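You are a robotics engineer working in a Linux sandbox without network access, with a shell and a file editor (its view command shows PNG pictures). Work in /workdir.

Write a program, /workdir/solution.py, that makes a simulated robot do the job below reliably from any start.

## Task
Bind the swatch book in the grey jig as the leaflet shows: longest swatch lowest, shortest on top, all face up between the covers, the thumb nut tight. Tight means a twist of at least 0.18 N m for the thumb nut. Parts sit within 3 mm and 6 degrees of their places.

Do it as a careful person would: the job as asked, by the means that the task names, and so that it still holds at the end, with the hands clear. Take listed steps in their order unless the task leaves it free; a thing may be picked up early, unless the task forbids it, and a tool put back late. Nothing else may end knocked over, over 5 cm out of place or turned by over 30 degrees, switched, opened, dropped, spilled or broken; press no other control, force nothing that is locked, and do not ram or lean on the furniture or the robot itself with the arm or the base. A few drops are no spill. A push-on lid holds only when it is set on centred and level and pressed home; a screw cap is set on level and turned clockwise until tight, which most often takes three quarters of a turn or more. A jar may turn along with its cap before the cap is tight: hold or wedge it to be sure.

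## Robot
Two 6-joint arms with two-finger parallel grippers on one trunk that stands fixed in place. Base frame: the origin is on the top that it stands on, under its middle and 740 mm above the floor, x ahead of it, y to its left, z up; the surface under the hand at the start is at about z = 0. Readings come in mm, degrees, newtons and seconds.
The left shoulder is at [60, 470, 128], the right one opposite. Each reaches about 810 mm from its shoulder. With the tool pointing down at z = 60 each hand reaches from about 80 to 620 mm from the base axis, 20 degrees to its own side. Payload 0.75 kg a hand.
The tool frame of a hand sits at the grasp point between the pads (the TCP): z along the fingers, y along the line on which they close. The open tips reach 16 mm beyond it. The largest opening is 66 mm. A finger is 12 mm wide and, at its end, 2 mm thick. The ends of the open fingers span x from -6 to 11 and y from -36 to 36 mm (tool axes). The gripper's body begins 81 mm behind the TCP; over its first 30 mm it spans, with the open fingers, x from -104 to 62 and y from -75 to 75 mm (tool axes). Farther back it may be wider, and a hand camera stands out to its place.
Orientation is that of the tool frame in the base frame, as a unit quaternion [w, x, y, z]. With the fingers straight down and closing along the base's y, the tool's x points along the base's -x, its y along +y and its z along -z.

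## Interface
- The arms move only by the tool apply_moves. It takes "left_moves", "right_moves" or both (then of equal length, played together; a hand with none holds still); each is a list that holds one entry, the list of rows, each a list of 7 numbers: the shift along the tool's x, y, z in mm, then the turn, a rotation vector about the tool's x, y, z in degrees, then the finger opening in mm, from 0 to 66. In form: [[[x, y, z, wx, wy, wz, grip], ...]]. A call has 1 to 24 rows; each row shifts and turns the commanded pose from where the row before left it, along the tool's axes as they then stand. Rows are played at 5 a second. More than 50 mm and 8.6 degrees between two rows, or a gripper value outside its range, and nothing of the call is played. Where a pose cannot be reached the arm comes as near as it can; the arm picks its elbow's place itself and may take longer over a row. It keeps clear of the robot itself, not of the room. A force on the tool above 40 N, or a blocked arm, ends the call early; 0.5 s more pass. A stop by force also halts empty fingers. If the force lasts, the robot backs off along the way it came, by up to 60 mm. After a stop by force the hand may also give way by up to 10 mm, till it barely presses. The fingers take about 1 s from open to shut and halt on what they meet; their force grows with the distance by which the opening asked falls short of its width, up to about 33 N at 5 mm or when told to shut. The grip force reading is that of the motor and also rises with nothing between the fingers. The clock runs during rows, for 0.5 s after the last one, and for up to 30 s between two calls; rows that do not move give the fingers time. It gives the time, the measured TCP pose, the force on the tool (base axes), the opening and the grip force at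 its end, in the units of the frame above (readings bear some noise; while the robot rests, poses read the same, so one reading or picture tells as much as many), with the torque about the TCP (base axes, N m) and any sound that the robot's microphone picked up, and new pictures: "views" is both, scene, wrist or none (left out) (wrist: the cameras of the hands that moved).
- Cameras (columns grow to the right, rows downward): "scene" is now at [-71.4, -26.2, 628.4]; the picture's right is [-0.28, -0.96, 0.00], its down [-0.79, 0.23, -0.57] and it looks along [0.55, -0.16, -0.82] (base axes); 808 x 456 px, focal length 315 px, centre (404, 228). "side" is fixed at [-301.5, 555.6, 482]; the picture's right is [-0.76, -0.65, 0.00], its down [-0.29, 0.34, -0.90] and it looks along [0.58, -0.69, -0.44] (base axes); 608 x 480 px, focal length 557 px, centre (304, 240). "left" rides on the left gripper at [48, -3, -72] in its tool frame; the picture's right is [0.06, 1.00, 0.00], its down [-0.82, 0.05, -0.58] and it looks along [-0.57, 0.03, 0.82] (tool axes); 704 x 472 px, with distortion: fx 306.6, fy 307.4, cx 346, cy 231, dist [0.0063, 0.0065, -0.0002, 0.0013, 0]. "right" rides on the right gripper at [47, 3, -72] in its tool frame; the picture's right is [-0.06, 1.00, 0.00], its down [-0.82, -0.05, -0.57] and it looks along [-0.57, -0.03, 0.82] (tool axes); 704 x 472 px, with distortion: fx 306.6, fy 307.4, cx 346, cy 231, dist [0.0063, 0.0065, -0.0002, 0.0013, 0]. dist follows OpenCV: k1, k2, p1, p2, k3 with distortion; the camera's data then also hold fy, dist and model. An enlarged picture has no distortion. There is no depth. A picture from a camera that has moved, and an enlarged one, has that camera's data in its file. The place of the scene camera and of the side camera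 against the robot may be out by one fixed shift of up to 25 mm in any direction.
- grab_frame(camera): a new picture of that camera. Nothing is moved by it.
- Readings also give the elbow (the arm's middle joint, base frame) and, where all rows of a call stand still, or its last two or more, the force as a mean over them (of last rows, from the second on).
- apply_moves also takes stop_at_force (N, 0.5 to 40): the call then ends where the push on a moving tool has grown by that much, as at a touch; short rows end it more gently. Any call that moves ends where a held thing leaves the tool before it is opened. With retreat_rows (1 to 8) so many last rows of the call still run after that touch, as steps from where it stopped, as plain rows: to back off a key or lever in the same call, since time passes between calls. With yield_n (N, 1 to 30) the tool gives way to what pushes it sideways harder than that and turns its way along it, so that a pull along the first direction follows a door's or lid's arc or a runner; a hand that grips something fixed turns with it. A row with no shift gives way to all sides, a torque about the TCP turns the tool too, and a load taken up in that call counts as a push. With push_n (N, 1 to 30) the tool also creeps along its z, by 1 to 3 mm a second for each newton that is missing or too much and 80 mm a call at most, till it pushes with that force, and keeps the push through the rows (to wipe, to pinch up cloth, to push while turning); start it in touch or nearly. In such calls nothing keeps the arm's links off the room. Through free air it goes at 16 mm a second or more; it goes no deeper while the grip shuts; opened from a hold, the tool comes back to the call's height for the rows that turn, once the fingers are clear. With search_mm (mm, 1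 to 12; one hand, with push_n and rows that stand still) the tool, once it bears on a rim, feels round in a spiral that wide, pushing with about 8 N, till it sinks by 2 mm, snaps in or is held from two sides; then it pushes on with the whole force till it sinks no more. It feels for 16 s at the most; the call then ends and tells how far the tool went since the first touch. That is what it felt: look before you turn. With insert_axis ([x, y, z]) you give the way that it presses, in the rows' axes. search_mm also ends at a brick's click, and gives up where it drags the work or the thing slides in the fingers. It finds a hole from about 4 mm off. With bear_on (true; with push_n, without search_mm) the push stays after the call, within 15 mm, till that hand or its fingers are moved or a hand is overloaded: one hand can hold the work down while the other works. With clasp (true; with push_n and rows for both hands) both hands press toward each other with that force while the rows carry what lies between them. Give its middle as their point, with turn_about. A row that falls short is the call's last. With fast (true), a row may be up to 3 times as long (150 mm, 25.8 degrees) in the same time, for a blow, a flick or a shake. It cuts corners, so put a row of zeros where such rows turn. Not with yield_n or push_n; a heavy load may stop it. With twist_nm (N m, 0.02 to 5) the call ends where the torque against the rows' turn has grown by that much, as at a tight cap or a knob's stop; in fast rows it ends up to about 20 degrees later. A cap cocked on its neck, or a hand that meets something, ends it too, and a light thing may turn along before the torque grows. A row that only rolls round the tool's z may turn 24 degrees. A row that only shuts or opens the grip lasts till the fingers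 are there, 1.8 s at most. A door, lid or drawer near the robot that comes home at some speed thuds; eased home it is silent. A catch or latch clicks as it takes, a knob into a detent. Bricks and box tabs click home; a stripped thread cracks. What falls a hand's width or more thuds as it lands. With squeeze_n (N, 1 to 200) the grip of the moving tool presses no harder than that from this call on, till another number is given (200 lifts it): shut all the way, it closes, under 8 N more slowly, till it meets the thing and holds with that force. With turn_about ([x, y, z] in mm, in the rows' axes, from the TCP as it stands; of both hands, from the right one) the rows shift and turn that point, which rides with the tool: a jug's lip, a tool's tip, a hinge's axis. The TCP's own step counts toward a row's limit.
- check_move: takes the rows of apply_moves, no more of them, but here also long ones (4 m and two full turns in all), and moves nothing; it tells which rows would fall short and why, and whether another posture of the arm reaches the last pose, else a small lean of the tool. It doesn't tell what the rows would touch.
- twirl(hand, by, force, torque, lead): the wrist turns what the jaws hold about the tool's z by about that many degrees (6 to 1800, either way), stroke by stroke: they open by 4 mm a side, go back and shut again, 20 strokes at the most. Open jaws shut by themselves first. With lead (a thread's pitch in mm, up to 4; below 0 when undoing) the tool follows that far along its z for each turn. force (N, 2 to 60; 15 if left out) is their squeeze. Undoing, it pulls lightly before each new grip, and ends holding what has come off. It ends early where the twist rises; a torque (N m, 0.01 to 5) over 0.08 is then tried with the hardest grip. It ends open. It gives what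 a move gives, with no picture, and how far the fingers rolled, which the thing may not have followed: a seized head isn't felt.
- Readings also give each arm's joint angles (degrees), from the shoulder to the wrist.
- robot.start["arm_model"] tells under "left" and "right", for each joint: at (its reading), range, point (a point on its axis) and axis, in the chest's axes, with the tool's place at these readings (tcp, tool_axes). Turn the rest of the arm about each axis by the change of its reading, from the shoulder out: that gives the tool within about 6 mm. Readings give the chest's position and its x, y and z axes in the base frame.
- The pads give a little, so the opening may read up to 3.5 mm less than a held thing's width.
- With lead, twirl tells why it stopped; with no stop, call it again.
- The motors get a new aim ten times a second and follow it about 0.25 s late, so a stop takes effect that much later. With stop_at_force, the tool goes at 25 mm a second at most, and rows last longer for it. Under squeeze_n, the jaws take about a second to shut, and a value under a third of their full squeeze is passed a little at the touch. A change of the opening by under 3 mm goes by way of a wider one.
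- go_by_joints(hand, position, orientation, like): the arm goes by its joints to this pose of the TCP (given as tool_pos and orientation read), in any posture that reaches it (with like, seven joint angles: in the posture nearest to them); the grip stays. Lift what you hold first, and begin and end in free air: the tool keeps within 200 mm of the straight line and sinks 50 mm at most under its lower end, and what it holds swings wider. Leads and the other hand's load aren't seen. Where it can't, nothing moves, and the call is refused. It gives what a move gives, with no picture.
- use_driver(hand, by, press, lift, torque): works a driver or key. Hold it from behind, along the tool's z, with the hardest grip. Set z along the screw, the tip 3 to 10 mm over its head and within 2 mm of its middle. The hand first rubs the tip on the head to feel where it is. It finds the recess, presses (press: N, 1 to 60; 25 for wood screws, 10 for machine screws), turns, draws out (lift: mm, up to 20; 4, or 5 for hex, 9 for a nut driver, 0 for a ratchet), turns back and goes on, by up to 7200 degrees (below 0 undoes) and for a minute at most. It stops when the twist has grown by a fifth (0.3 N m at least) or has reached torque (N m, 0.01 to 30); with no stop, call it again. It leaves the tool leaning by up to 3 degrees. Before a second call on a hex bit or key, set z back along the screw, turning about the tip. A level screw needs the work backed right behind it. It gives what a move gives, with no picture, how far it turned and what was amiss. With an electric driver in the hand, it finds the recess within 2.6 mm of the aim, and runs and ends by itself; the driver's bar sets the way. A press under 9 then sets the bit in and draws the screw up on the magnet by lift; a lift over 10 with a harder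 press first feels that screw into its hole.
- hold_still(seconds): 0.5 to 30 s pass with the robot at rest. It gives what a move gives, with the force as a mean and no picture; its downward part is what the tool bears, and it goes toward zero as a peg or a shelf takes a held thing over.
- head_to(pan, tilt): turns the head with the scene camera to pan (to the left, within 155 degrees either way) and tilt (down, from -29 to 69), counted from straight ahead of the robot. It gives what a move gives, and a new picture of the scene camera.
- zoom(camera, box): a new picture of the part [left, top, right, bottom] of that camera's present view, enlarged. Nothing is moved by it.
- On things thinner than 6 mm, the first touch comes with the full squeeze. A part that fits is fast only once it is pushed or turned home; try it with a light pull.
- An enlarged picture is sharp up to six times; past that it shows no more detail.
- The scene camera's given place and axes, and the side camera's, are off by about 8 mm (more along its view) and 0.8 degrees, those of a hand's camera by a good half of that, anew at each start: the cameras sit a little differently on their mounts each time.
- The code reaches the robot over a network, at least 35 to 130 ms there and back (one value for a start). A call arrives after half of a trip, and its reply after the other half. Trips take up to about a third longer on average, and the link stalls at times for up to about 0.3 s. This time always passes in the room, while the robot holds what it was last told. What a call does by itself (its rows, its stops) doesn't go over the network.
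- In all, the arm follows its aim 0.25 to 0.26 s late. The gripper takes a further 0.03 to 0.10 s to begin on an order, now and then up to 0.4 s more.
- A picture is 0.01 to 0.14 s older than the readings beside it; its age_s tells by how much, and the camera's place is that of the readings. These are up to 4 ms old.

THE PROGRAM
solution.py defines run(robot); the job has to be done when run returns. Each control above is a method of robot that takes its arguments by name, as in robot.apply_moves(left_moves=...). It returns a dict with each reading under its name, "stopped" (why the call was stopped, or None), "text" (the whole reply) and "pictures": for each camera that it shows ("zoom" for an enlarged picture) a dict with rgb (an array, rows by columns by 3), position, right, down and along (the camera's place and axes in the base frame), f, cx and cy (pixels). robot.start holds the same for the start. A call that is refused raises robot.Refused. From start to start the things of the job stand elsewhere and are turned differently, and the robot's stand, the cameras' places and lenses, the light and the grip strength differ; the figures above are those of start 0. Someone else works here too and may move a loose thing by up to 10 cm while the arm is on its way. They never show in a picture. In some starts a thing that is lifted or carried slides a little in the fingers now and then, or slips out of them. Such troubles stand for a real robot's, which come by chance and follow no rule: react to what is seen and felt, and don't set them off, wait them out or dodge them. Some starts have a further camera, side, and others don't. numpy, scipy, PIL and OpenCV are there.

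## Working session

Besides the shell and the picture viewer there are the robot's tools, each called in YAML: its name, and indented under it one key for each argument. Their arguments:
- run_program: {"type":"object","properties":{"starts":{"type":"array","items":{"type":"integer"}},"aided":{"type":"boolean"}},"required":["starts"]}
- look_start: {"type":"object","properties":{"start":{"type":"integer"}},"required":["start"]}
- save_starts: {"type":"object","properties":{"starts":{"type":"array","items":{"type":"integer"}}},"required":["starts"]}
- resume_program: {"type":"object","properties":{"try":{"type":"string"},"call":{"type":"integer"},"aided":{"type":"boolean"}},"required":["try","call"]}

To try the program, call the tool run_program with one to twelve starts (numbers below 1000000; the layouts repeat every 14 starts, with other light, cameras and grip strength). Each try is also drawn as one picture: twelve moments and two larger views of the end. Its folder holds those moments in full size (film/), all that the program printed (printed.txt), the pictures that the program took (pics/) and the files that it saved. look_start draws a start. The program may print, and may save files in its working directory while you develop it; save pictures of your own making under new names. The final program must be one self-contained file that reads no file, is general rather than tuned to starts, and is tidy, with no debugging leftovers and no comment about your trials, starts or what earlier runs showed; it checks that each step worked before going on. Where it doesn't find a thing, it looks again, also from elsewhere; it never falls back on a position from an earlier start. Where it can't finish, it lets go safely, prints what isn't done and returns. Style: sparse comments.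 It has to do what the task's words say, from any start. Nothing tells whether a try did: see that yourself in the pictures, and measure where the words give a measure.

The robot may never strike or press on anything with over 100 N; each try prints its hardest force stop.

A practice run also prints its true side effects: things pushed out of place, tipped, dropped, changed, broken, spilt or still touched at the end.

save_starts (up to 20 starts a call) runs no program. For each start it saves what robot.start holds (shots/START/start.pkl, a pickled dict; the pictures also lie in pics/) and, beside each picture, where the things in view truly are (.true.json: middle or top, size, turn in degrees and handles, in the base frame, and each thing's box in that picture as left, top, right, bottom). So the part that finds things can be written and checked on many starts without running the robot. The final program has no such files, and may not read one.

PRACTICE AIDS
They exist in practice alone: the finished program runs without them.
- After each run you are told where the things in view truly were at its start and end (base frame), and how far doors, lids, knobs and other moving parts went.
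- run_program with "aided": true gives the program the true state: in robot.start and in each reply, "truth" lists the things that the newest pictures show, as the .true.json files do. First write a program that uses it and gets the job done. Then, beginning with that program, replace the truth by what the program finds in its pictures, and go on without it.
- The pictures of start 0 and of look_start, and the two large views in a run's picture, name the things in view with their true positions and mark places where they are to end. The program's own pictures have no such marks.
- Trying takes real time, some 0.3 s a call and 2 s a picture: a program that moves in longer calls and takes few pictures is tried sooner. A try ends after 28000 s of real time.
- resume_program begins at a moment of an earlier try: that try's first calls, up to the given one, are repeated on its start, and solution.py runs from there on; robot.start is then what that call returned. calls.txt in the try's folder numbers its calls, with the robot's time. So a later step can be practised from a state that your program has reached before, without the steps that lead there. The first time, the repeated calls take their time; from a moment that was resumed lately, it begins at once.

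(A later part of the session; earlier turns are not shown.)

run_program:
  starts: [326,327,330,333,41234,77701,123456,250013,398765,512340,654321,900007]

```text
start 326: the program ran to its end; ended at 829 s after 602 calls; force stops 0; side effects: none; picture: runs/053_start326/film.png
truly, at the start (base frame, mm): back cover middle [409.0, 121.0, 43.0], turned 4.0 degrees; grey swatch middle [244.0, -279.0, 18.0], turned -93.0 degrees; blue swatch middle [206.0, 235.0, 18.0], turned -67.0 degrees; green swatch middle [276.0, 80.0, 18.0], turned -67.0 degrees; yellow swatch middle [255.0, -450.0, 18.0], turned -93.0 degrees; orange swatch middle [190.0, 320.0, 18.0], turned -67.0 degrees; pink swatch middle [278.0, -195.0, 18.0], turned -93.0 degrees; purple swatch middle [276.0, -365.0, 18.0], turned -93.0 degrees; white swatch middle [271.0, 170.0, 18.0], turned -67.0 degrees; front cover middle [453.0, -240.0, 19.0], turned -170.0 degrees; thumb nut middle [468.0, -334.0, 8.0], turned -98.0 degrees; card rest middle [409.0, 121.0, 8.0], turned 4.0 degrees; card rest middle [222.0, 196.0, 8.0], turned -67.0 degrees; card rest middle [242.0, -321.0, 8.0], turned -93.0 degrees; card rest middle [453.0, -240.0, 8.0], turned -170.0 degrees; leaflet middle [640.0, 11.0, 133.0], turned -89.0 degrees
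truly, at the end (base frame, mm): back cover middle [299.0, -50.0, 47.0], turned -90.0 degrees; grey swatch middle [303.0, -50.0, 27.0], turned -90.0 degrees; blue swatch middle [310.0, -50.0, 31.0], turned -90.0 degrees; green swatch middle [316.0, -50.0, 35.0], turned -90.0 degrees; yellow swatch middle [322.0, -50.0, 40.0], turned -90.0 degrees; orange swatch middle [327.0, -50.0, 44.0], turned -90.0 degrees; pink swatch middle [334.0, -50.0, 48.0], turned -89.0 degrees; purple swatch middle [339.0, -49.0, 52.0], turned -90.0 degrees; white swatch middle [345.0, -50.0, 56.0], turned -89.0 degrees; front cover middle [353.0, -50.0, 61.0], turned -89.0 degrees; thumb nut middle [376.0, -50.0, 71.0], turned -59.0 degrees; card rest middle [242.0, -321.0, 8.0], turned -93.0 degrees; rolled sock middle [322.0, 485.0, 22.0], turned -23.0 degrees; rolled sock middle [250.0, 485.0, 22.0], turned -90.0 degrees; card rest middle [222.0, 196.0, 8.0], turned -67.0 degrees; rolled sock middle [394.0, 485.0, 22.0], turned 44.0 degrees
The swatch book is bound.

start 327: the program ran to its end; ended at 942 s after 721 calls; force stops 0; side effects: none; picture: runs/053_start327/film.png
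truly, at the start (base frame, mm): back cover middle [450.0, 98.0, 43.0], turned 3.0 degrees; grey swatch middle [231.0, -291.0, 18.0], turned -81.0 degrees; blue swatch middle [283.0, 261.0, 18.0], turned -102.0 degrees; green swatch middle [254.0, 93.0, 18.0], turned -102.0 degrees; yellow swatch middle [276.0, -456.0, 18.0], turned -81.0 degrees; orange swatch middle [317.0, 340.0, 18.0], turned -102.0 degrees; pink swatch middle [247.0, -203.0, 18.0], turned -81.0 degrees; purple swatch middle [280.0, -369.0, 18.0], turned -81.0 degrees; white swatch middle [301.0, 170.0, 18.0], turned -102.0 degrees; front cover middle [433.0, -193.0, 19.0], turned 144.0 degrees; thumb nut middle [424.0, -359.0, 8.0], turned -99.0 degrees; card rest middle [450.0, 98.0, 8.0], turned 3.0 degrees; card rest middle [274.0, 219.0, 8.0], turned -102.0 degrees; card rest middle [238.0, -333.0, 8.0], turned -81.0 degrees; card rest middle [433.0, -193.0, 8.0], turned 144.0 degrees; leaflet middle [609.0, -66.0, 133.0], turned -89.0 degrees
truly, at the end (base frame, mm): back cover middle [299.0, -49.0, 47.0], turned -90.0 degrees; grey swatch middle [304.0, -49.0, 27.0], turned -90.0 degrees; blue swatch middle [310.0, -49.0, 31.0], turned -90.0 degrees; green swatch middle [315.0, -49.0, 35.0], turned -90.0 degrees; yellow swatch middle [322.0, -49.0, 40.0], turned -90.0 degrees; orange swatch middle [327.0, -49.0, 44.0], turned -90.0 degrees; pink swatch middle [333.0, -49.0, 48.0], turned -90.0 degrees; purple swatch middle [339.0, -49.0, 52.0], turned -90.0 degrees; white swatch middle [346.0, -49.0, 56.0], turned -90.0 degrees; front cover middle [352.0, -49.0, 61.0], turned -90.0 degrees; thumb nut middle [376.0, -49.0, 71.0], turned -102.0 degrees; card rest middle [238.0, -333.0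, 8.0], turned -81.0 degrees; card rest middle [274.0, 219.0, 8.0], turned -102.0 degrees; rolled sock middle [322.0, 485.0, 22.0], turned -23.0 degrees; rolled sock middle [250.0, 485.0, 22.0], turned -90.0 degrees; rolled sock middle [394.0, 485.0, 22.0], turned 44.0 degrees
The swatch book is bound.

start 330: the program ran to its end; ended at 873 s after 656 calls; force stops 0; side effects: none; picture: runs/053_start330/film.png
truly, at the start (base frame, mm): back cover middle [425.0, 150.0, 43.0], turned 11.0 degrees; grey swatch middle [271.0, -327.0, 18.0], turned -83.0 degrees; blue swatch middle [269.0, 221.0, 18.0], turned -97.0 degrees; green swatch middle [255.0, 51.0, 18.0], turned -97.0 degrees; yellow swatch middle [309.0, -494.0, 18.0], turned -83.0 degrees; orange swatch middle [297.0, 303.0, 18.0], turned -97.0 degrees; pink swatch middle [291.0, -239.0, 18.0], turned -83.0 degrees; purple swatch middle [317.0, -407.0, 18.0], turned -83.0 degrees; white swatch middle [295.0, 132.0, 18.0], turned -97.0 degrees; front cover middle [429.0, -233.0, 19.0], turned -175.0 degrees; thumb nut middle [421.0, -360.0, 8.0], turned 74.0 degrees; card rest middle [264.0, 178.0, 8.0], turned -97.0 degrees; card rest middle [425.0, 150.0, 8.0], turned 11.0 degrees; card rest middle [429.0, -233.0, 8.0], turned -175.0 degrees; card rest middle [276.0, -369.0, 8.0], turned -83.0 degrees; leaflet middle [620.0, -132.0, 133.0], turned -94.0 degrees
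truly, at the end (base frame, mm): back cover middle [299.0, -99.0, 47.0], turned -91.0 degrees; grey swatch middle [303.0, -99.0, 27.0], turned -91.0 degrees; blue swatch middle [309.0, -99.0, 31.0], turned -91.0 degrees; green swatch middle [315.0, -100.0, 35.0], turned -90.0 degrees; yellow swatch middle [321.0, -99.0, 40.0], turned -91.0 degrees; orange swatch middle [327.0, -99.0, 44.0], turned -90.0 degrees; pink swatch middle [334.0, -100.0, 48.0], turned -90.0 degrees; purple swatch middle [339.0, -100.0, 52.0], turned -89.0 degrees; white swatch middle [345.0, -100.0, 56.0], turned -89.0 degrees; front cover middle [352.0, -101.0, 61.0], turned -88.0 degrees; thumb nut middle [376.0, -100.0, 71.0], turned 73.0 degrees; card rest middle [276.0, -369.0, 8.0], turned -83.0 degrees; rolled sock middle [322.0, 435.0, 22.0], turned -23.0 degrees; rolled sock middle [250.0, 435.0, 22.0], turned -90.0 degrees; rolled sock middle [394.0, 435.0, 22.0], turned 44.0 degrees; rolled face cloth middle [322.0, 510.0, 29.0], turned 178.0 degrees
The swatch book is bound.

start 333: the program ran to its end; ended at 966 s after 721 calls; force stops 0; side effects: none; picture: runs/053_start333/film.png
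truly, at the start (base frame, mm): back cover middle [398.0, 329.0, 43.0], turned 9.0 degrees; grey swatch middle [202.0, -171.0, 18.0], turned -111.0 degrees; blue swatch middle [234.0, 317.0, 18.0], turned -101.0 degrees; green swatch middle [206.0, 149.0, 18.0], turned -101.0 degrees; yellow swatch middle [158.0, -336.0, 18.0], turned -111.0 degrees; orange swatch middle [268.0, 396.0, 18.0], turned -101.0 degrees; pink swatch middle [260.0, -102.0, 18.0], turned -111.0 degrees; purple swatch middle [205.0, -263.0, 18.0], turned -111.0 degrees; white swatch middle [253.0, 226.0, 18.0], turned -101.0 degrees; front cover middle [401.0, -138.0, 19.0], turned -177.0 degrees; thumb nut middle [473.0, -154.0, 8.0], turned 167.0 degrees; card rest middle [401.0, -138.0, 8.0], turned -177.0 degrees; card rest middle [226.0, 275.0, 8.0], turned -101.0 degrees; card rest middle [398.0, 329.0, 8.0], turned 9.0 degrees; card rest middle [186.0, -211.0, 8.0], turned -111.0 degrees; leaflet middle [641.0, 63.0, 133.0], turned -91.0 degrees
truly, at the end (base frame, mm): back cover middle [299.0, 50.0, 47.0], turned -90.0 degrees; grey swatch middle [304.0, 50.0, 27.0], turned -91.0 degrees; blue swatch middle [310.0, 50.0, 31.0], turned -91.0 degrees; green swatch middle [316.0, 50.0, 35.0], turned -90.0 degrees; yellow swatch middle [321.0, 50.0, 40.0], turned -90.0 degrees; orange swatch middle [328.0, 49.0, 44.0], turned -90.0 degrees; pink swatch middle [333.0, 49.0, 48.0], turned -90.0 degrees; purple swatch middle [339.0, 49.0, 52.0], turned -89.0 degrees; white swatch middle [345.0, 49.0, 56.0], turned -89.0 degrees; front cover middle [353.0, 49.0, 61.0], turned -89.0 degrees; thumb nut middle [376.0, 49.0, 71.0], turned -36.0 degrees; card rest middle [226.0, 275.0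, 8.0], turned -101.0 degrees; card rest middle [398.0, 329.0, 8.0], turned 9.0 degrees; card rest middle [187.0, -210.0, 8.0], turned -111.0 degrees; card rest middle [401.0, -138.0, 8.0], turned -177.0 degrees; rolled sock middle [322.0, 585.0, 22.0], turned -23.0 degrees
The swatch book is bound.

start 41234: the program ran to its end; ended at 830 s after 611 calls; force stops 0; side effects: none; picture: runs/053_start41234/film.png
truly, at the start (base frame, mm): back cover middle [409.0, 121.0, 43.0], turned 4.0 degrees; grey swatch middle [244.0, -279.0, 18.0], turned -93.0 degrees; blue swatch middle [206.0, 235.0, 18.0], turned -67.0 degrees; green swatch middle [276.0, 80.0, 18.0], turned -67.0 degrees; yellow swatch middle [255.0, -450.0, 18.0], turned -93.0 degrees; orange swatch middle [190.0, 320.0, 18.0], turned -67.0 degrees; pink swatch middle [278.0, -195.0, 18.0], turned -93.0 degrees; purple swatch middle [276.0, -365.0, 18.0], turned -93.0 degrees; white swatch middle [271.0, 170.0, 18.0], turned -67.0 degrees; front cover middle [453.0, -240.0, 19.0], turned -170.0 degrees; thumb nut middle [468.0, -334.0, 8.0], turned -98.0 degrees; card rest middle [409.0, 121.0, 8.0], turned 4.0 degrees; card rest middle [222.0, 196.0, 8.0], turned -67.0 degrees; card rest middle [242.0, -321.0, 8.0], turned -93.0 degrees; card rest middle [453.0, -240.0, 8.0], turned -170.0 degrees; leaflet middle [640.0, 11.0, 133.0], turned -89.0 degrees
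truly, at the end (base frame, mm): back cover middle [299.0, -50.0, 47.0], turned -90.0 degrees; grey swatch middle [303.0, -50.0, 27.0], turned -90.0 degrees; blue swatch middle [309.0, -50.0, 31.0], turned -90.0 degrees; green swatch middle [316.0, -49.0, 35.0], turned -90.0 degrees; yellow swatch middle [322.0, -49.0, 40.0], turned -90.0 degrees; orange swatch middle [327.0, -49.0, 44.0], turned -90.0 degrees; pink swatch middle [333.0, -49.0, 48.0], turned -90.0 degrees; purple swatch middle [339.0, -49.0, 52.0], turned -90.0 degrees; white swatch middle [345.0, -49.0, 56.0], turned -90.0 degrees; front cover middle [352.0, -49.0, 61.0], turned -90.0 degrees; thumb nut middle [376.0, -50.0, 71.0], turned -59.0 degrees; card rest middle [242.0, -321.0, 8.0], turned -93.0 degrees; rolled sock middle [322.0, 485.0, 22.0], turned -23.0 degrees; rolled sock middle [250.0, 485.0, 22.0], turned -90.0 degrees; card rest middle [222.0, 196.0, 8.0], turned -67.0 degrees; rolled sock middle [394.0, 485.0, 22.0], turned 44.0 degrees
Trying again: the 104 mm swatch is not where it was
The swatch book is bound.

start 77701: the program ran to its end; ended at 869 s after 624 calls; force stops 0; side effects: none; picture: runs/053_start77701/film.png
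truly, at the start (base frame, mm): back cover middle [456.0, 215.0, 43.0], turned -25.0 degrees; grey swatch middle [255.0, -198.0, 18.0], turned -108.0 degrees; blue swatch middle [237.0, 327.0, 18.0], turned -101.0 degrees; green swatch middle [211.0, 158.0, 18.0], turned -101.0 degrees; yellow swatch middle [219.0, -365.0, 18.0], turned -108.0 degrees; orange swatch middle [270.0, 407.0, 18.0], turned -101.0 degrees; pink swatch middle [310.0, -126.0, 18.0], turned -108.0 degrees; purple swatch middle [262.0, -290.0, 18.0], turned -108.0 degrees; white swatch middle [257.0, 236.0, 18.0], turned -101.0 degrees; front cover middle [435.0, -200.0, 19.0], turned 167.0 degrees; thumb nut middle [501.0, -196.0, 8.0], turned -80.0 degrees; card rest middle [435.0, -200.0, 8.0], turned 167.0 degrees; card rest middle [229.0, 285.0, 8.0], turned -101.0 degrees; card rest middle [456.0, 215.0, 8.0], turned -25.0 degrees; card rest middle [241.0, -238.0, 8.0], turned -108.0 degrees; leaflet middle [644.0, -35.0, 133.0], turned -90.0 degrees
truly, at the end (base frame, mm): back cover middle [298.0, 1.0, 47.0], turned -91.0 degrees; grey swatch middle [302.0, 1.0, 27.0], turned -91.0 degrees; blue swatch middle [310.0, 1.0, 31.0], turned -91.0 degrees; green swatch middle [314.0, 1.0, 35.0], turned -91.0 degrees; yellow swatch middle [321.0, 1.0, 40.0], turned -90.0 degrees; orange swatch middle [327.0, 0.0, 44.0], turned -90.0 degrees; pink swatch middle [334.0, 0.0, 48.0], turned -89.0 degrees; purple swatch middle [338.0, -1.0, 52.0], turned -89.0 degrees; white swatch middle [345.0, 0.0, 56.0], turned -89.0 degrees; front cover middle [352.0, 0.0, 61.0], turned -89.0 degrees; thumb nut middle [375.0, -1.0, 71.0], turned -55.0 degrees; card rest middle [229.0, 285.0, 8.0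], turned -101.0 degrees; card rest middle [241.0, -238.0, 8.0], turned -108.0 degrees; rolled sock middle [322.0, 535.0, 22.0], turned -23.0 degrees; rolled sock middle [250.0, 535.0, 22.0], turned -90.0 degrees; card rest middle [434.0, -200.0, 8.0], turned 167.0 degrees
The swatch book is bound.

start 123456: the program ran to its end; ended at 1000 s after 743 calls; force stops 0; side effects: none; picture: runs/053_start123456/film.png
truly, at the start (base frame, mm): back cover middle [409.0, 121.0, 43.0], turned 4.0 degrees; grey swatch middle [244.0, -279.0, 18.0], turned -93.0 degrees; blue swatch middle [206.0, 235.0, 18.0], turned -67.0 degrees; green swatch middle [276.0, 80.0, 18.0], turned -67.0 degrees; yellow swatch middle [255.0, -450.0, 18.0], turned -93.0 degrees; orange swatch middle [190.0, 320.0, 18.0], turned -67.0 degrees; pink swatch middle [278.0, -195.0, 18.0], turned -93.0 degrees; purple swatch middle [276.0, -365.0, 18.0], turned -93.0 degrees; white swatch middle [271.0, 170.0, 18.0], turned -67.0 degrees; front cover middle [453.0, -240.0, 19.0], turned -170.0 degrees; thumb nut middle [468.0, -334.0, 8.0], turned -98.0 degrees; card rest middle [409.0, 121.0, 8.0], turned 4.0 degrees; card rest middle [242.0, -321.0, 8.0], turned -93.0 degrees; card rest middle [222.0, 196.0, 8.0], turned -67.0 degrees; card rest middle [453.0, -240.0, 8.0], turned -170.0 degrees; leaflet middle [640.0, 11.0, 133.0], turned -89.0 degrees
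truly, at the end (base frame, mm): back cover middle [299.0, -50.0, 47.0], turned -90.0 degrees; grey swatch middle [304.0, -50.0, 27.0], turned -90.0 degrees; blue swatch middle [309.0, -50.0, 31.0], turned -90.0 degrees; green swatch middle [316.0, -50.0, 35.0], turned -90.0 degrees; yellow swatch middle [322.0, -50.0, 40.0], turned -90.0 degrees; orange swatch middle [327.0, -50.0, 44.0], turned -90.0 degrees; pink swatch middle [333.0, -50.0, 48.0], turned -90.0 degrees; purple swatch middle [339.0, -50.0, 52.0], turned -89.0 degrees; white swatch middle [345.0, -50.0, 56.0], turned -89.0 degrees; front cover middle [352.0, -51.0, 61.0], turned -87.0 degrees; thumb nut middle [376.0, -50.0, 71.0], turned -107.0 degrees; card rest middle [242.0, -321.0, 8.0], turned -93.0 degrees; rolled sock middle [322.0, 485.0, 22.0], turned -23.0 degrees; rolled sock middle [250.0, 485.0, 22.0], turned -90.0 degrees; card rest middle [222.0, 196.0, 8.0], turned -67.0 degrees; rolled sock middle [394.0, 485.0, 22.0], turned 44.0 degrees
The swatch book is bound.

start 250013: the program ran to its end; ended at 814 s after 622 calls; force stops 0; side effects: none; picture: runs/053_start250013/film.png
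truly, at the start (base frame, mm): back cover middle [456.0, 215.0, 43.0], turned -25.0 degrees; grey swatch middle [255.0, -198.0, 18.0], turned -108.0 degrees; blue swatch middle [237.0, 327.0, 18.0], turned -101.0 degrees; green swatch middle [211.0, 158.0, 18.0], turned -101.0 degrees; yellow swatch middle [219.0, -365.0, 18.0], turned -108.0 degrees; orange swatch middle [270.0, 407.0, 18.0], turned -101.0 degrees; pink swatch middle [310.0, -126.0, 18.0], turned -108.0 degrees; purple swatch middle [262.0, -290.0, 18.0], turned -108.0 degrees; white swatch middle [257.0, 236.0, 18.0], turned -101.0 degrees; front cover middle [435.0, -200.0, 19.0], turned 167.0 degrees; thumb nut middle [501.0, -196.0, 8.0], turned -80.0 degrees; card rest middle [435.0, -200.0, 8.0], turned 167.0 degrees; card rest middle [229.0, 285.0, 8.0], turned -101.0 degrees; card rest middle [241.0, -238.0, 8.0], turned -108.0 degrees; card rest middle [456.0, 215.0, 8.0], turned -25.0 degrees; leaflet middle [644.0, -35.0, 133.0], turned -90.0 degrees
truly, at the end (base frame, mm): back cover middle [298.0, 0.0, 47.0], turned -90.0 degrees; grey swatch middle [302.0, 0.0, 27.0], turned -90.0 degrees; blue swatch middle [309.0, 0.0, 31.0], turned -90.0 degrees; green swatch middle [315.0, 0.0, 35.0], turned -90.0 degrees; yellow swatch middle [321.0, 0.0, 40.0], turned -90.0 degrees; orange swatch middle [327.0, 0.0, 44.0], turned -90.0 degrees; pink swatch middle [332.0, 0.0, 48.0], turned -89.0 degrees; purple swatch middle [339.0, -1.0, 52.0], turned -88.0 degrees; white swatch middle [345.0, -1.0, 56.0], turned -88.0 degrees; front cover middle [352.0, 0.0, 61.0], turned -88.0 degrees; thumb nut middle [375.0, 0.0, 71.0], turned -63.0 degrees; card rest middle [229.0, 285.0, 8.0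], turned -101.0 degrees; card rest middle [241.0, -238.0, 8.0], turned -108.0 degrees; rolled sock middle [322.0, 535.0, 22.0], turned -23.0 degrees; rolled sock middle [250.0, 535.0, 22.0], turned -90.0 degrees; card rest middle [433.0, -201.0, 8.0], turned 167.0 degrees
Trying again: the 176 mm swatch is not where it was
The swatch book is bound.

start 398765: the program ran to its end; ended at 787 s after 578 calls; force stops 0; side effects: none; picture: runs/053_start398765/film.png
truly, at the start (base frame, mm): back cover middle [453.0, 165.0, 43.0], turned 0.0 degrees; grey swatch middle [289.0, -230.0, 18.0], turned -96.0 degrees; blue swatch middle [255.0, 295.0, 18.0], turned -75.0 degrees; green swatch middle [305.0, 132.0, 18.0], turned -75.0 degrees; yellow swatch middle [288.0, -401.0, 18.0], turned -96.0 degrees; orange swatch middle [251.0, 382.0, 18.0], turned -75.0 degrees; pink swatch middle [328.0, -149.0, 18.0], turned -96.0 degrees; purple swatch middle [316.0, -318.0, 18.0], turned -96.0 degrees; white swatch middle [312.0, 222.0, 18.0], turned -75.0 degrees; front cover middle [444.0, -172.0, 19.0], turned -163.0 degrees; thumb nut middle [484.0, -252.0, 8.0], turned 87.0 degrees; card rest middle [453.0, 165.0, 8.0], turned 0.0 degrees; card rest middle [444.0, -172.0, 8.0], turned -163.0 degrees; card rest middle [285.0, -272.0, 8.0], turned -96.0 degrees; card rest middle [266.0, 254.0, 8.0], turned -75.0 degrees; leaflet middle [629.0, 49.0, 133.0], turned -84.0 degrees
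truly, at the end (base frame, mm): back cover middle [298.0, 1.0, 47.0], turned -90.0 degrees; grey swatch middle [304.0, 1.0, 27.0], turned -90.0 degrees; blue swatch middle [309.0, 1.0, 31.0], turned -90.0 degrees; green swatch middle [315.0, 1.0, 35.0], turned -90.0 degrees; yellow swatch middle [321.0, 1.0, 40.0], turned -90.0 degrees; orange swatch middle [327.0, 1.0, 44.0], turned -90.0 degrees; pink swatch middle [333.0, 1.0, 48.0], turned -90.0 degrees; purple swatch middle [339.0, 1.0, 52.0], turned -90.0 degrees; white swatch middle [345.0, 1.0, 56.0], turned -90.0 degrees; front cover middle [352.0, 1.0, 61.0], turned -90.0 degrees; thumb nut middle [375.0, 1.0, 71.0], turned 121.0 degrees; card rest middle [285.0, -272.0, 8.0], turned -96.0 degrees; card rest middle [266.0, 254.0, 8.0], turned -75.0 degrees; rolled sock middle [322.0, 535.0, 22.0], turned -23.0 degrees; rolled sock middle [250.0, 535.0, 22.0], turned -90.0 degrees; rolled sock middle [394.0, 535.0, 22.0], turned 44.0 degrees
The swatch book is bound.

start 512340: the program ran to its end; ended at 934 s after 678 calls; force stops 0; side effects: none; picture: runs/053_start512340/film.png
truly, at the start (base frame, mm): back cover middle [458.0, 149.0, 43.0], turned 2.0 degrees; grey swatch middle [254.0, -276.0, 18.0], turned -78.0 degrees; blue swatch middle [209.0, 259.0, 18.0], turned -72.0 degrees; green swatch middle [268.0, 99.0, 18.0], turned -72.0 degrees; yellow swatch middle [306.0, -439.0, 18.0], turned -78.0 degrees; orange swatch middle [199.0, 345.0, 18.0], turned -72.0 degrees; pink swatch middle [266.0, -187.0, 18.0], turned -78.0 degrees; purple swatch middle [307.0, -352.0, 18.0], turned -78.0 degrees; white swatch middle [270.0, 189.0, 18.0], turned -72.0 degrees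; front cover middle [488.0, -241.0, 19.0], turned -162.0 degrees; thumb nut middle [432.0, -360.0, 8.0], turned -32.0 degrees; card rest middle [488.0, -241.0, 8.0], turned -162.0 degrees; card rest middle [263.0, -318.0, 8.0], turned -78.0 degrees; card rest middle [222.0, 218.0, 8.0], turned -72.0 degrees; card rest middle [458.0, 149.0, 8.0], turned 2.0 degrees; leaflet middle [632.0, 58.0, 133.0], turned -98.0 degrees
truly, at the end (base frame, mm): back cover middle [299.0, -50.0, 47.0], turned -90.0 degrees; grey swatch middle [303.0, -50.0, 27.0], turned -90.0 degrees; blue swatch middle [309.0, -50.0, 31.0], turned -90.0 degrees; green swatch middle [315.0, -49.0, 35.0], turned -90.0 degrees; yellow swatch middle [321.0, -49.0, 40.0], turned -90.0 degrees; orange swatch middle [327.0, -49.0, 44.0], turned -90.0 degrees; pink swatch middle [333.0, -49.0, 48.0], turned -90.0 degrees; purple swatch middle [339.0, -49.0, 52.0], turned -90.0 degrees; white swatch middle [345.0, -49.0, 56.0], turned -90.0 degrees; front cover middle [352.0, -49.0, 61.0], turned -90.0 degrees; thumb nut middle [376.0, -50.0, 71.0], turned 6.0 degrees; card rest middle [263.0, -318.0, 8.0], turned -78.0 degrees; rolled sock middle [322.0, 485.0, 22.0], turned -23.0 degrees; rolled sock middle [250.0, 485.0, 22.0], turned -90.0 degrees; card rest middle [222.0, 218.0, 8.0], turned -72.0 degrees; rolled sock middle [394.0, 485.0, 22.0], turned 44.0 degrees
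The swatch book is bound.

start 654321: the program ran to its end; ended at 888 s after 676 calls; force stops 0; side effects: none; picture: runs/053_start654321/film.png
truly, at the start (base frame, mm): back cover middle [453.0, 165.0, 43.0], turned 0.0 degrees; grey swatch middle [289.0, -230.0, 18.0], turned -96.0 degrees; blue swatch middle [255.0, 295.0, 18.0], turned -75.0 degrees; green swatch middle [305.0, 132.0, 18.0], turned -75.0 degrees; yellow swatch middle [288.0, -401.0, 18.0], turned -96.0 degrees; orange swatch middle [251.0, 382.0, 18.0], turned -75.0 degrees; pink swatch middle [328.0, -149.0, 18.0], turned -96.0 degrees; purple swatch middle [316.0, -318.0, 18.0], turned -96.0 degrees; white swatch middle [312.0, 222.0, 18.0], turned -75.0 degrees; front cover middle [444.0, -172.0, 19.0], turned -163.0 degrees; thumb nut middle [484.0, -252.0, 8.0], turned 87.0 degrees; card rest middle [285.0, -272.0, 8.0], turned -96.0 degrees; card rest middle [453.0, 165.0, 8.0], turned 0.0 degrees; card rest middle [444.0, -172.0, 8.0], turned -163.0 degrees; card rest middle [266.0, 254.0, 8.0], turned -75.0 degrees; leaflet middle [629.0, 49.0, 133.0], turned -84.0 degrees
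truly, at the end (base frame, mm): back cover middle [298.0, 0.0, 47.0], turned -91.0 degrees; grey swatch middle [303.0, 0.0, 27.0], turned -90.0 degrees; blue swatch middle [309.0, 0.0, 31.0], turned -90.0 degrees; green swatch middle [315.0, 0.0, 35.0], turned -90.0 degrees; yellow swatch middle [321.0, 0.0, 40.0], turned -90.0 degrees; orange swatch middle [327.0, 0.0, 44.0], turned -90.0 degrees; pink swatch middle [333.0, -1.0, 48.0], turned -89.0 degrees; purple swatch middle [339.0, -1.0, 52.0], turned -88.0 degrees; white swatch middle [345.0, -1.0, 56.0], turned -88.0 degrees; front cover middle [352.0, -1.0, 61.0], turned -88.0 degrees; thumb nut middle [375.0, -1.0, 71.0], turned 110.0 degrees; card rest middle [285.0, -272.0, 8.0], turned -96.0 degrees; card rest middle [266.0, 254.0, 8.0], turned -75.0 degrees; rolled sock middle [322.0, 535.0, 22.0], turned -23.0 degrees; rolled sock middle [250.0, 535.0, 22.0], turned -90.0 degrees; rolled sock middle [394.0, 535.0, 22.0], turned 44.0 degrees
The swatch book is bound.

start 900007: the program ran to its end; ended at 922 s after 709 calls; force stops 0; side effects: none; picture: runs/053_start900007/film.png
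truly, at the start (base frame, mm): back cover middle [453.0, 165.0, 43.0], turned 0.0 degrees; grey swatch middle [289.0, -230.0, 18.0], turned -96.0 degrees; blue swatch middle [255.0, 295.0, 18.0], turned -75.0 degrees; green swatch middle [305.0, 132.0, 18.0], turned -75.0 degrees; yellow swatch middle [288.0, -401.0, 18.0], turned -96.0 degrees; orange swatch middle [251.0, 382.0, 18.0], turned -75.0 degrees; pink swatch middle [328.0, -149.0, 18.0], turned -96.0 degrees; purple swatch middle [316.0, -318.0, 18.0], turned -96.0 degrees; white swatch middle [312.0, 222.0, 18.0], turned -75.0 degrees; front cover middle [444.0, -172.0, 19.0], turned -163.0 degrees; thumb nut middle [484.0, -252.0, 8.0], turned 87.0 degrees; card rest middle [285.0, -272.0, 8.0], turned -96.0 degrees; card rest middle [453.0, 165.0, 8.0], turned 0.0 degrees; card rest middle [444.0, -172.0, 8.0], turned -163.0 degrees; card rest middle [266.0, 254.0, 8.0], turned -75.0 degrees; leaflet middle [629.0, 49.0, 133.0], turned -84.0 degrees
truly, at the end (base frame, mm): back cover middle [299.0, 0.0, 47.0], turned -90.0 degrees; grey swatch middle [303.0, 0.0, 27.0], turned -90.0 degrees; blue swatch middle [309.0, 0.0, 31.0], turned -90.0 degrees; green swatch middle [316.0, 0.0, 35.0], turned -90.0 degrees; yellow swatch middle [321.0, -1.0, 40.0], turned -90.0 degrees; orange swatch middle [327.0, 0.0, 44.0], turned -90.0 degrees; pink swatch middle [333.0, 0.0, 48.0], turned -90.0 degrees; purple swatch middle [339.0, -1.0, 52.0], turned -89.0 degrees; white swatch middle [345.0, -1.0, 56.0], turned -89.0 degrees; front cover middle [352.0, 0.0, 61.0], turned -89.0 degrees; thumb nut middle [376.0, 0.0, 71.0], turned 126.0 degrees; card rest middle [285.0, -272.0, 8.0], turned -96.0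 degrees; card rest middle [266.0, 254.0, 8.0], turned -75.0 degrees; rolled sock middle [322.0, 535.0, 22.0], turned -23.0 degrees; rolled sock middle [250.0, 535.0, 22.0], turned -90.0 degrees; rolled sock middle [394.0, 535.0, 22.0], turned 44.0 degrees
The swatch book is bound.
```

```bash
cd /workdir; ls runs/053_start326/film; head -5 runs/053_start326/calls.txt | cut -c1-250
for d in runs/052_start* runs/053_start*; do echo "$d left_tool=$(grep -c 'left the tool' $d/calls.txt) torque=$(grep -ci 'torque' $d/calls.txt) stopped=$(grep -ci 'stopped' $d/calls.txt) twist28=$(grep -c '0\.28' $d/calls.txt)"; done
python3 - <<'E'
import glob
from PIL import Image, ImageDraw
ds=sorted(glob.glob('/workdir/runs/053_start*'))
W=Image.new('RGB',(1600,3*300))
for i,d in enumerate(ds):
    fs=sorted(glob.glob(d+'/film/*'))
    im=Image.open(fs[11] if len(fs)>11 else fs[-1]).convert('RGB')
    w,h=im.size
    im=im.crop((int(w*.2),int(h*.05),int(w*.8),int(h*.85))).resize((400,300))
    ImageDraw.Draw(im).text((4,4),d.split('start')[-1],fill=(255,0,0))
    W.paste(im,(i%4*400,i//4*300))
W.save('/workdir/dev/ends_053.png')
E
```

```text
00_0s.png
01_35s.png
02_69s.png
03_107s.png
04_150s.png
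05_212s.png
06_263s.png
07_363s.png
08_495s.png
09_615s.png
10_724s.png
11_829s.png
1 4.0 s apply_moves
2 4.1 s grab_frame
3 6.9 s apply_moves
4 6.9 s grab_frame
5 8.7 s head_to
runs/052_start320 left_tool=0 torque=0 stopped=0 twist28=0
runs/052_start321 left_tool=0 torque=0 stopped=0 twist28=0
runs/052_start322 left_tool=0 torque=0 stopped=0 twist28=0
runs/052_start323 left_tool=0 torque=0 stopped=0 twist28=0
runs/052_start324 left_tool=0 torque=0 stopped=0 twist28=0
runs/052_start325 left_tool=0 torque=0 stopped=0 twist28=0
runs/052_start328 left_tool=0 torque=0 stopped=0 twist28=0
runs/052_start329 left_tool=0 torque=0 stopped=0 twist28=0
runs/052_start331 left_tool=0 torque=0 stopped=0 twist28=0
runs/052_start332 left_tool=0 torque=0 stopped=0 twist28=0
runs/053_start123456 left_tool=0 torque=0 stopped=0 twist28=0
runs/053_start250013 left_tool=0 torque=0 stopped=0 twist28=0
runs/053_start326 left_tool=0 torque=0 stopped=0 twist28=0
runs/053_start327 left_tool=0 torque=0 stopped=0 twist28=0
runs/053_start330 left_tool=0 torque=0 stopped=0 twist28=0
runs/053_start333 left_tool=0 torque=0 stopped=0 twist28=0
runs/053_start398765 left_tool=0 torque=0 stopped=0 twist28=0
runs/053_start41234 left_tool=0 torque=0 stopped=0 twist28=0
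runs/053_start512340 left_tool=0 torque=0 stopped=0 twist28=0
runs/053_start654321 left_tool=0 torque=0 stopped=0 twist28=0
runs/053_start77701 left_tool=0 torque=0 stopped=0 twist28=0
runs/053_start900007 left_tool=0 torque=0 stopped=0 twist28=0
```

View /workdir/dev/ends_053.png

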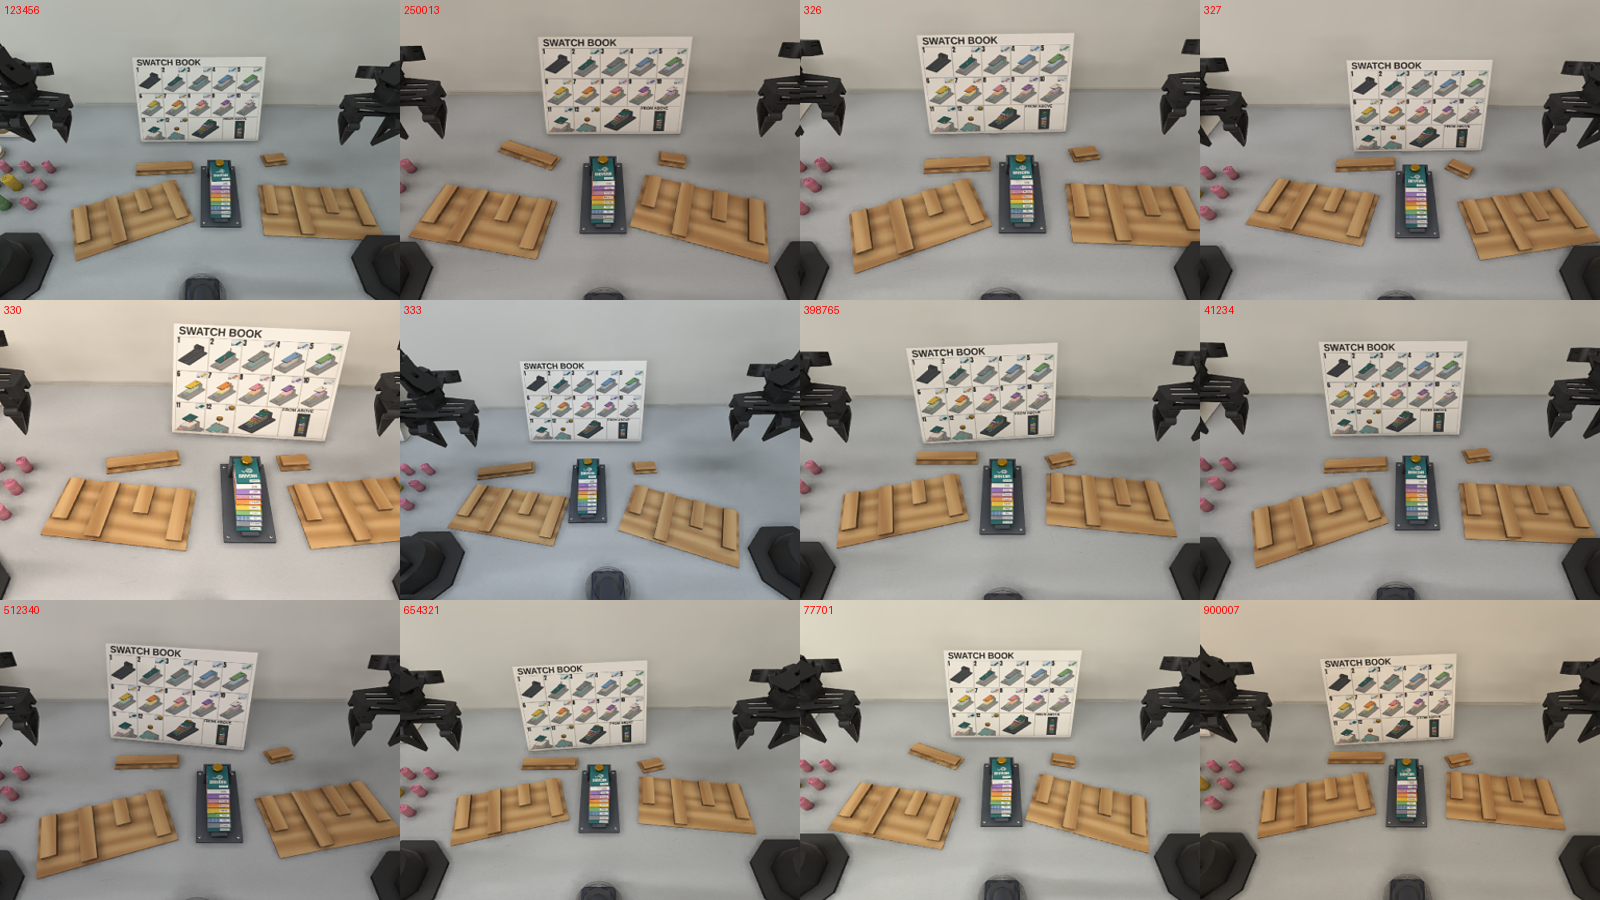

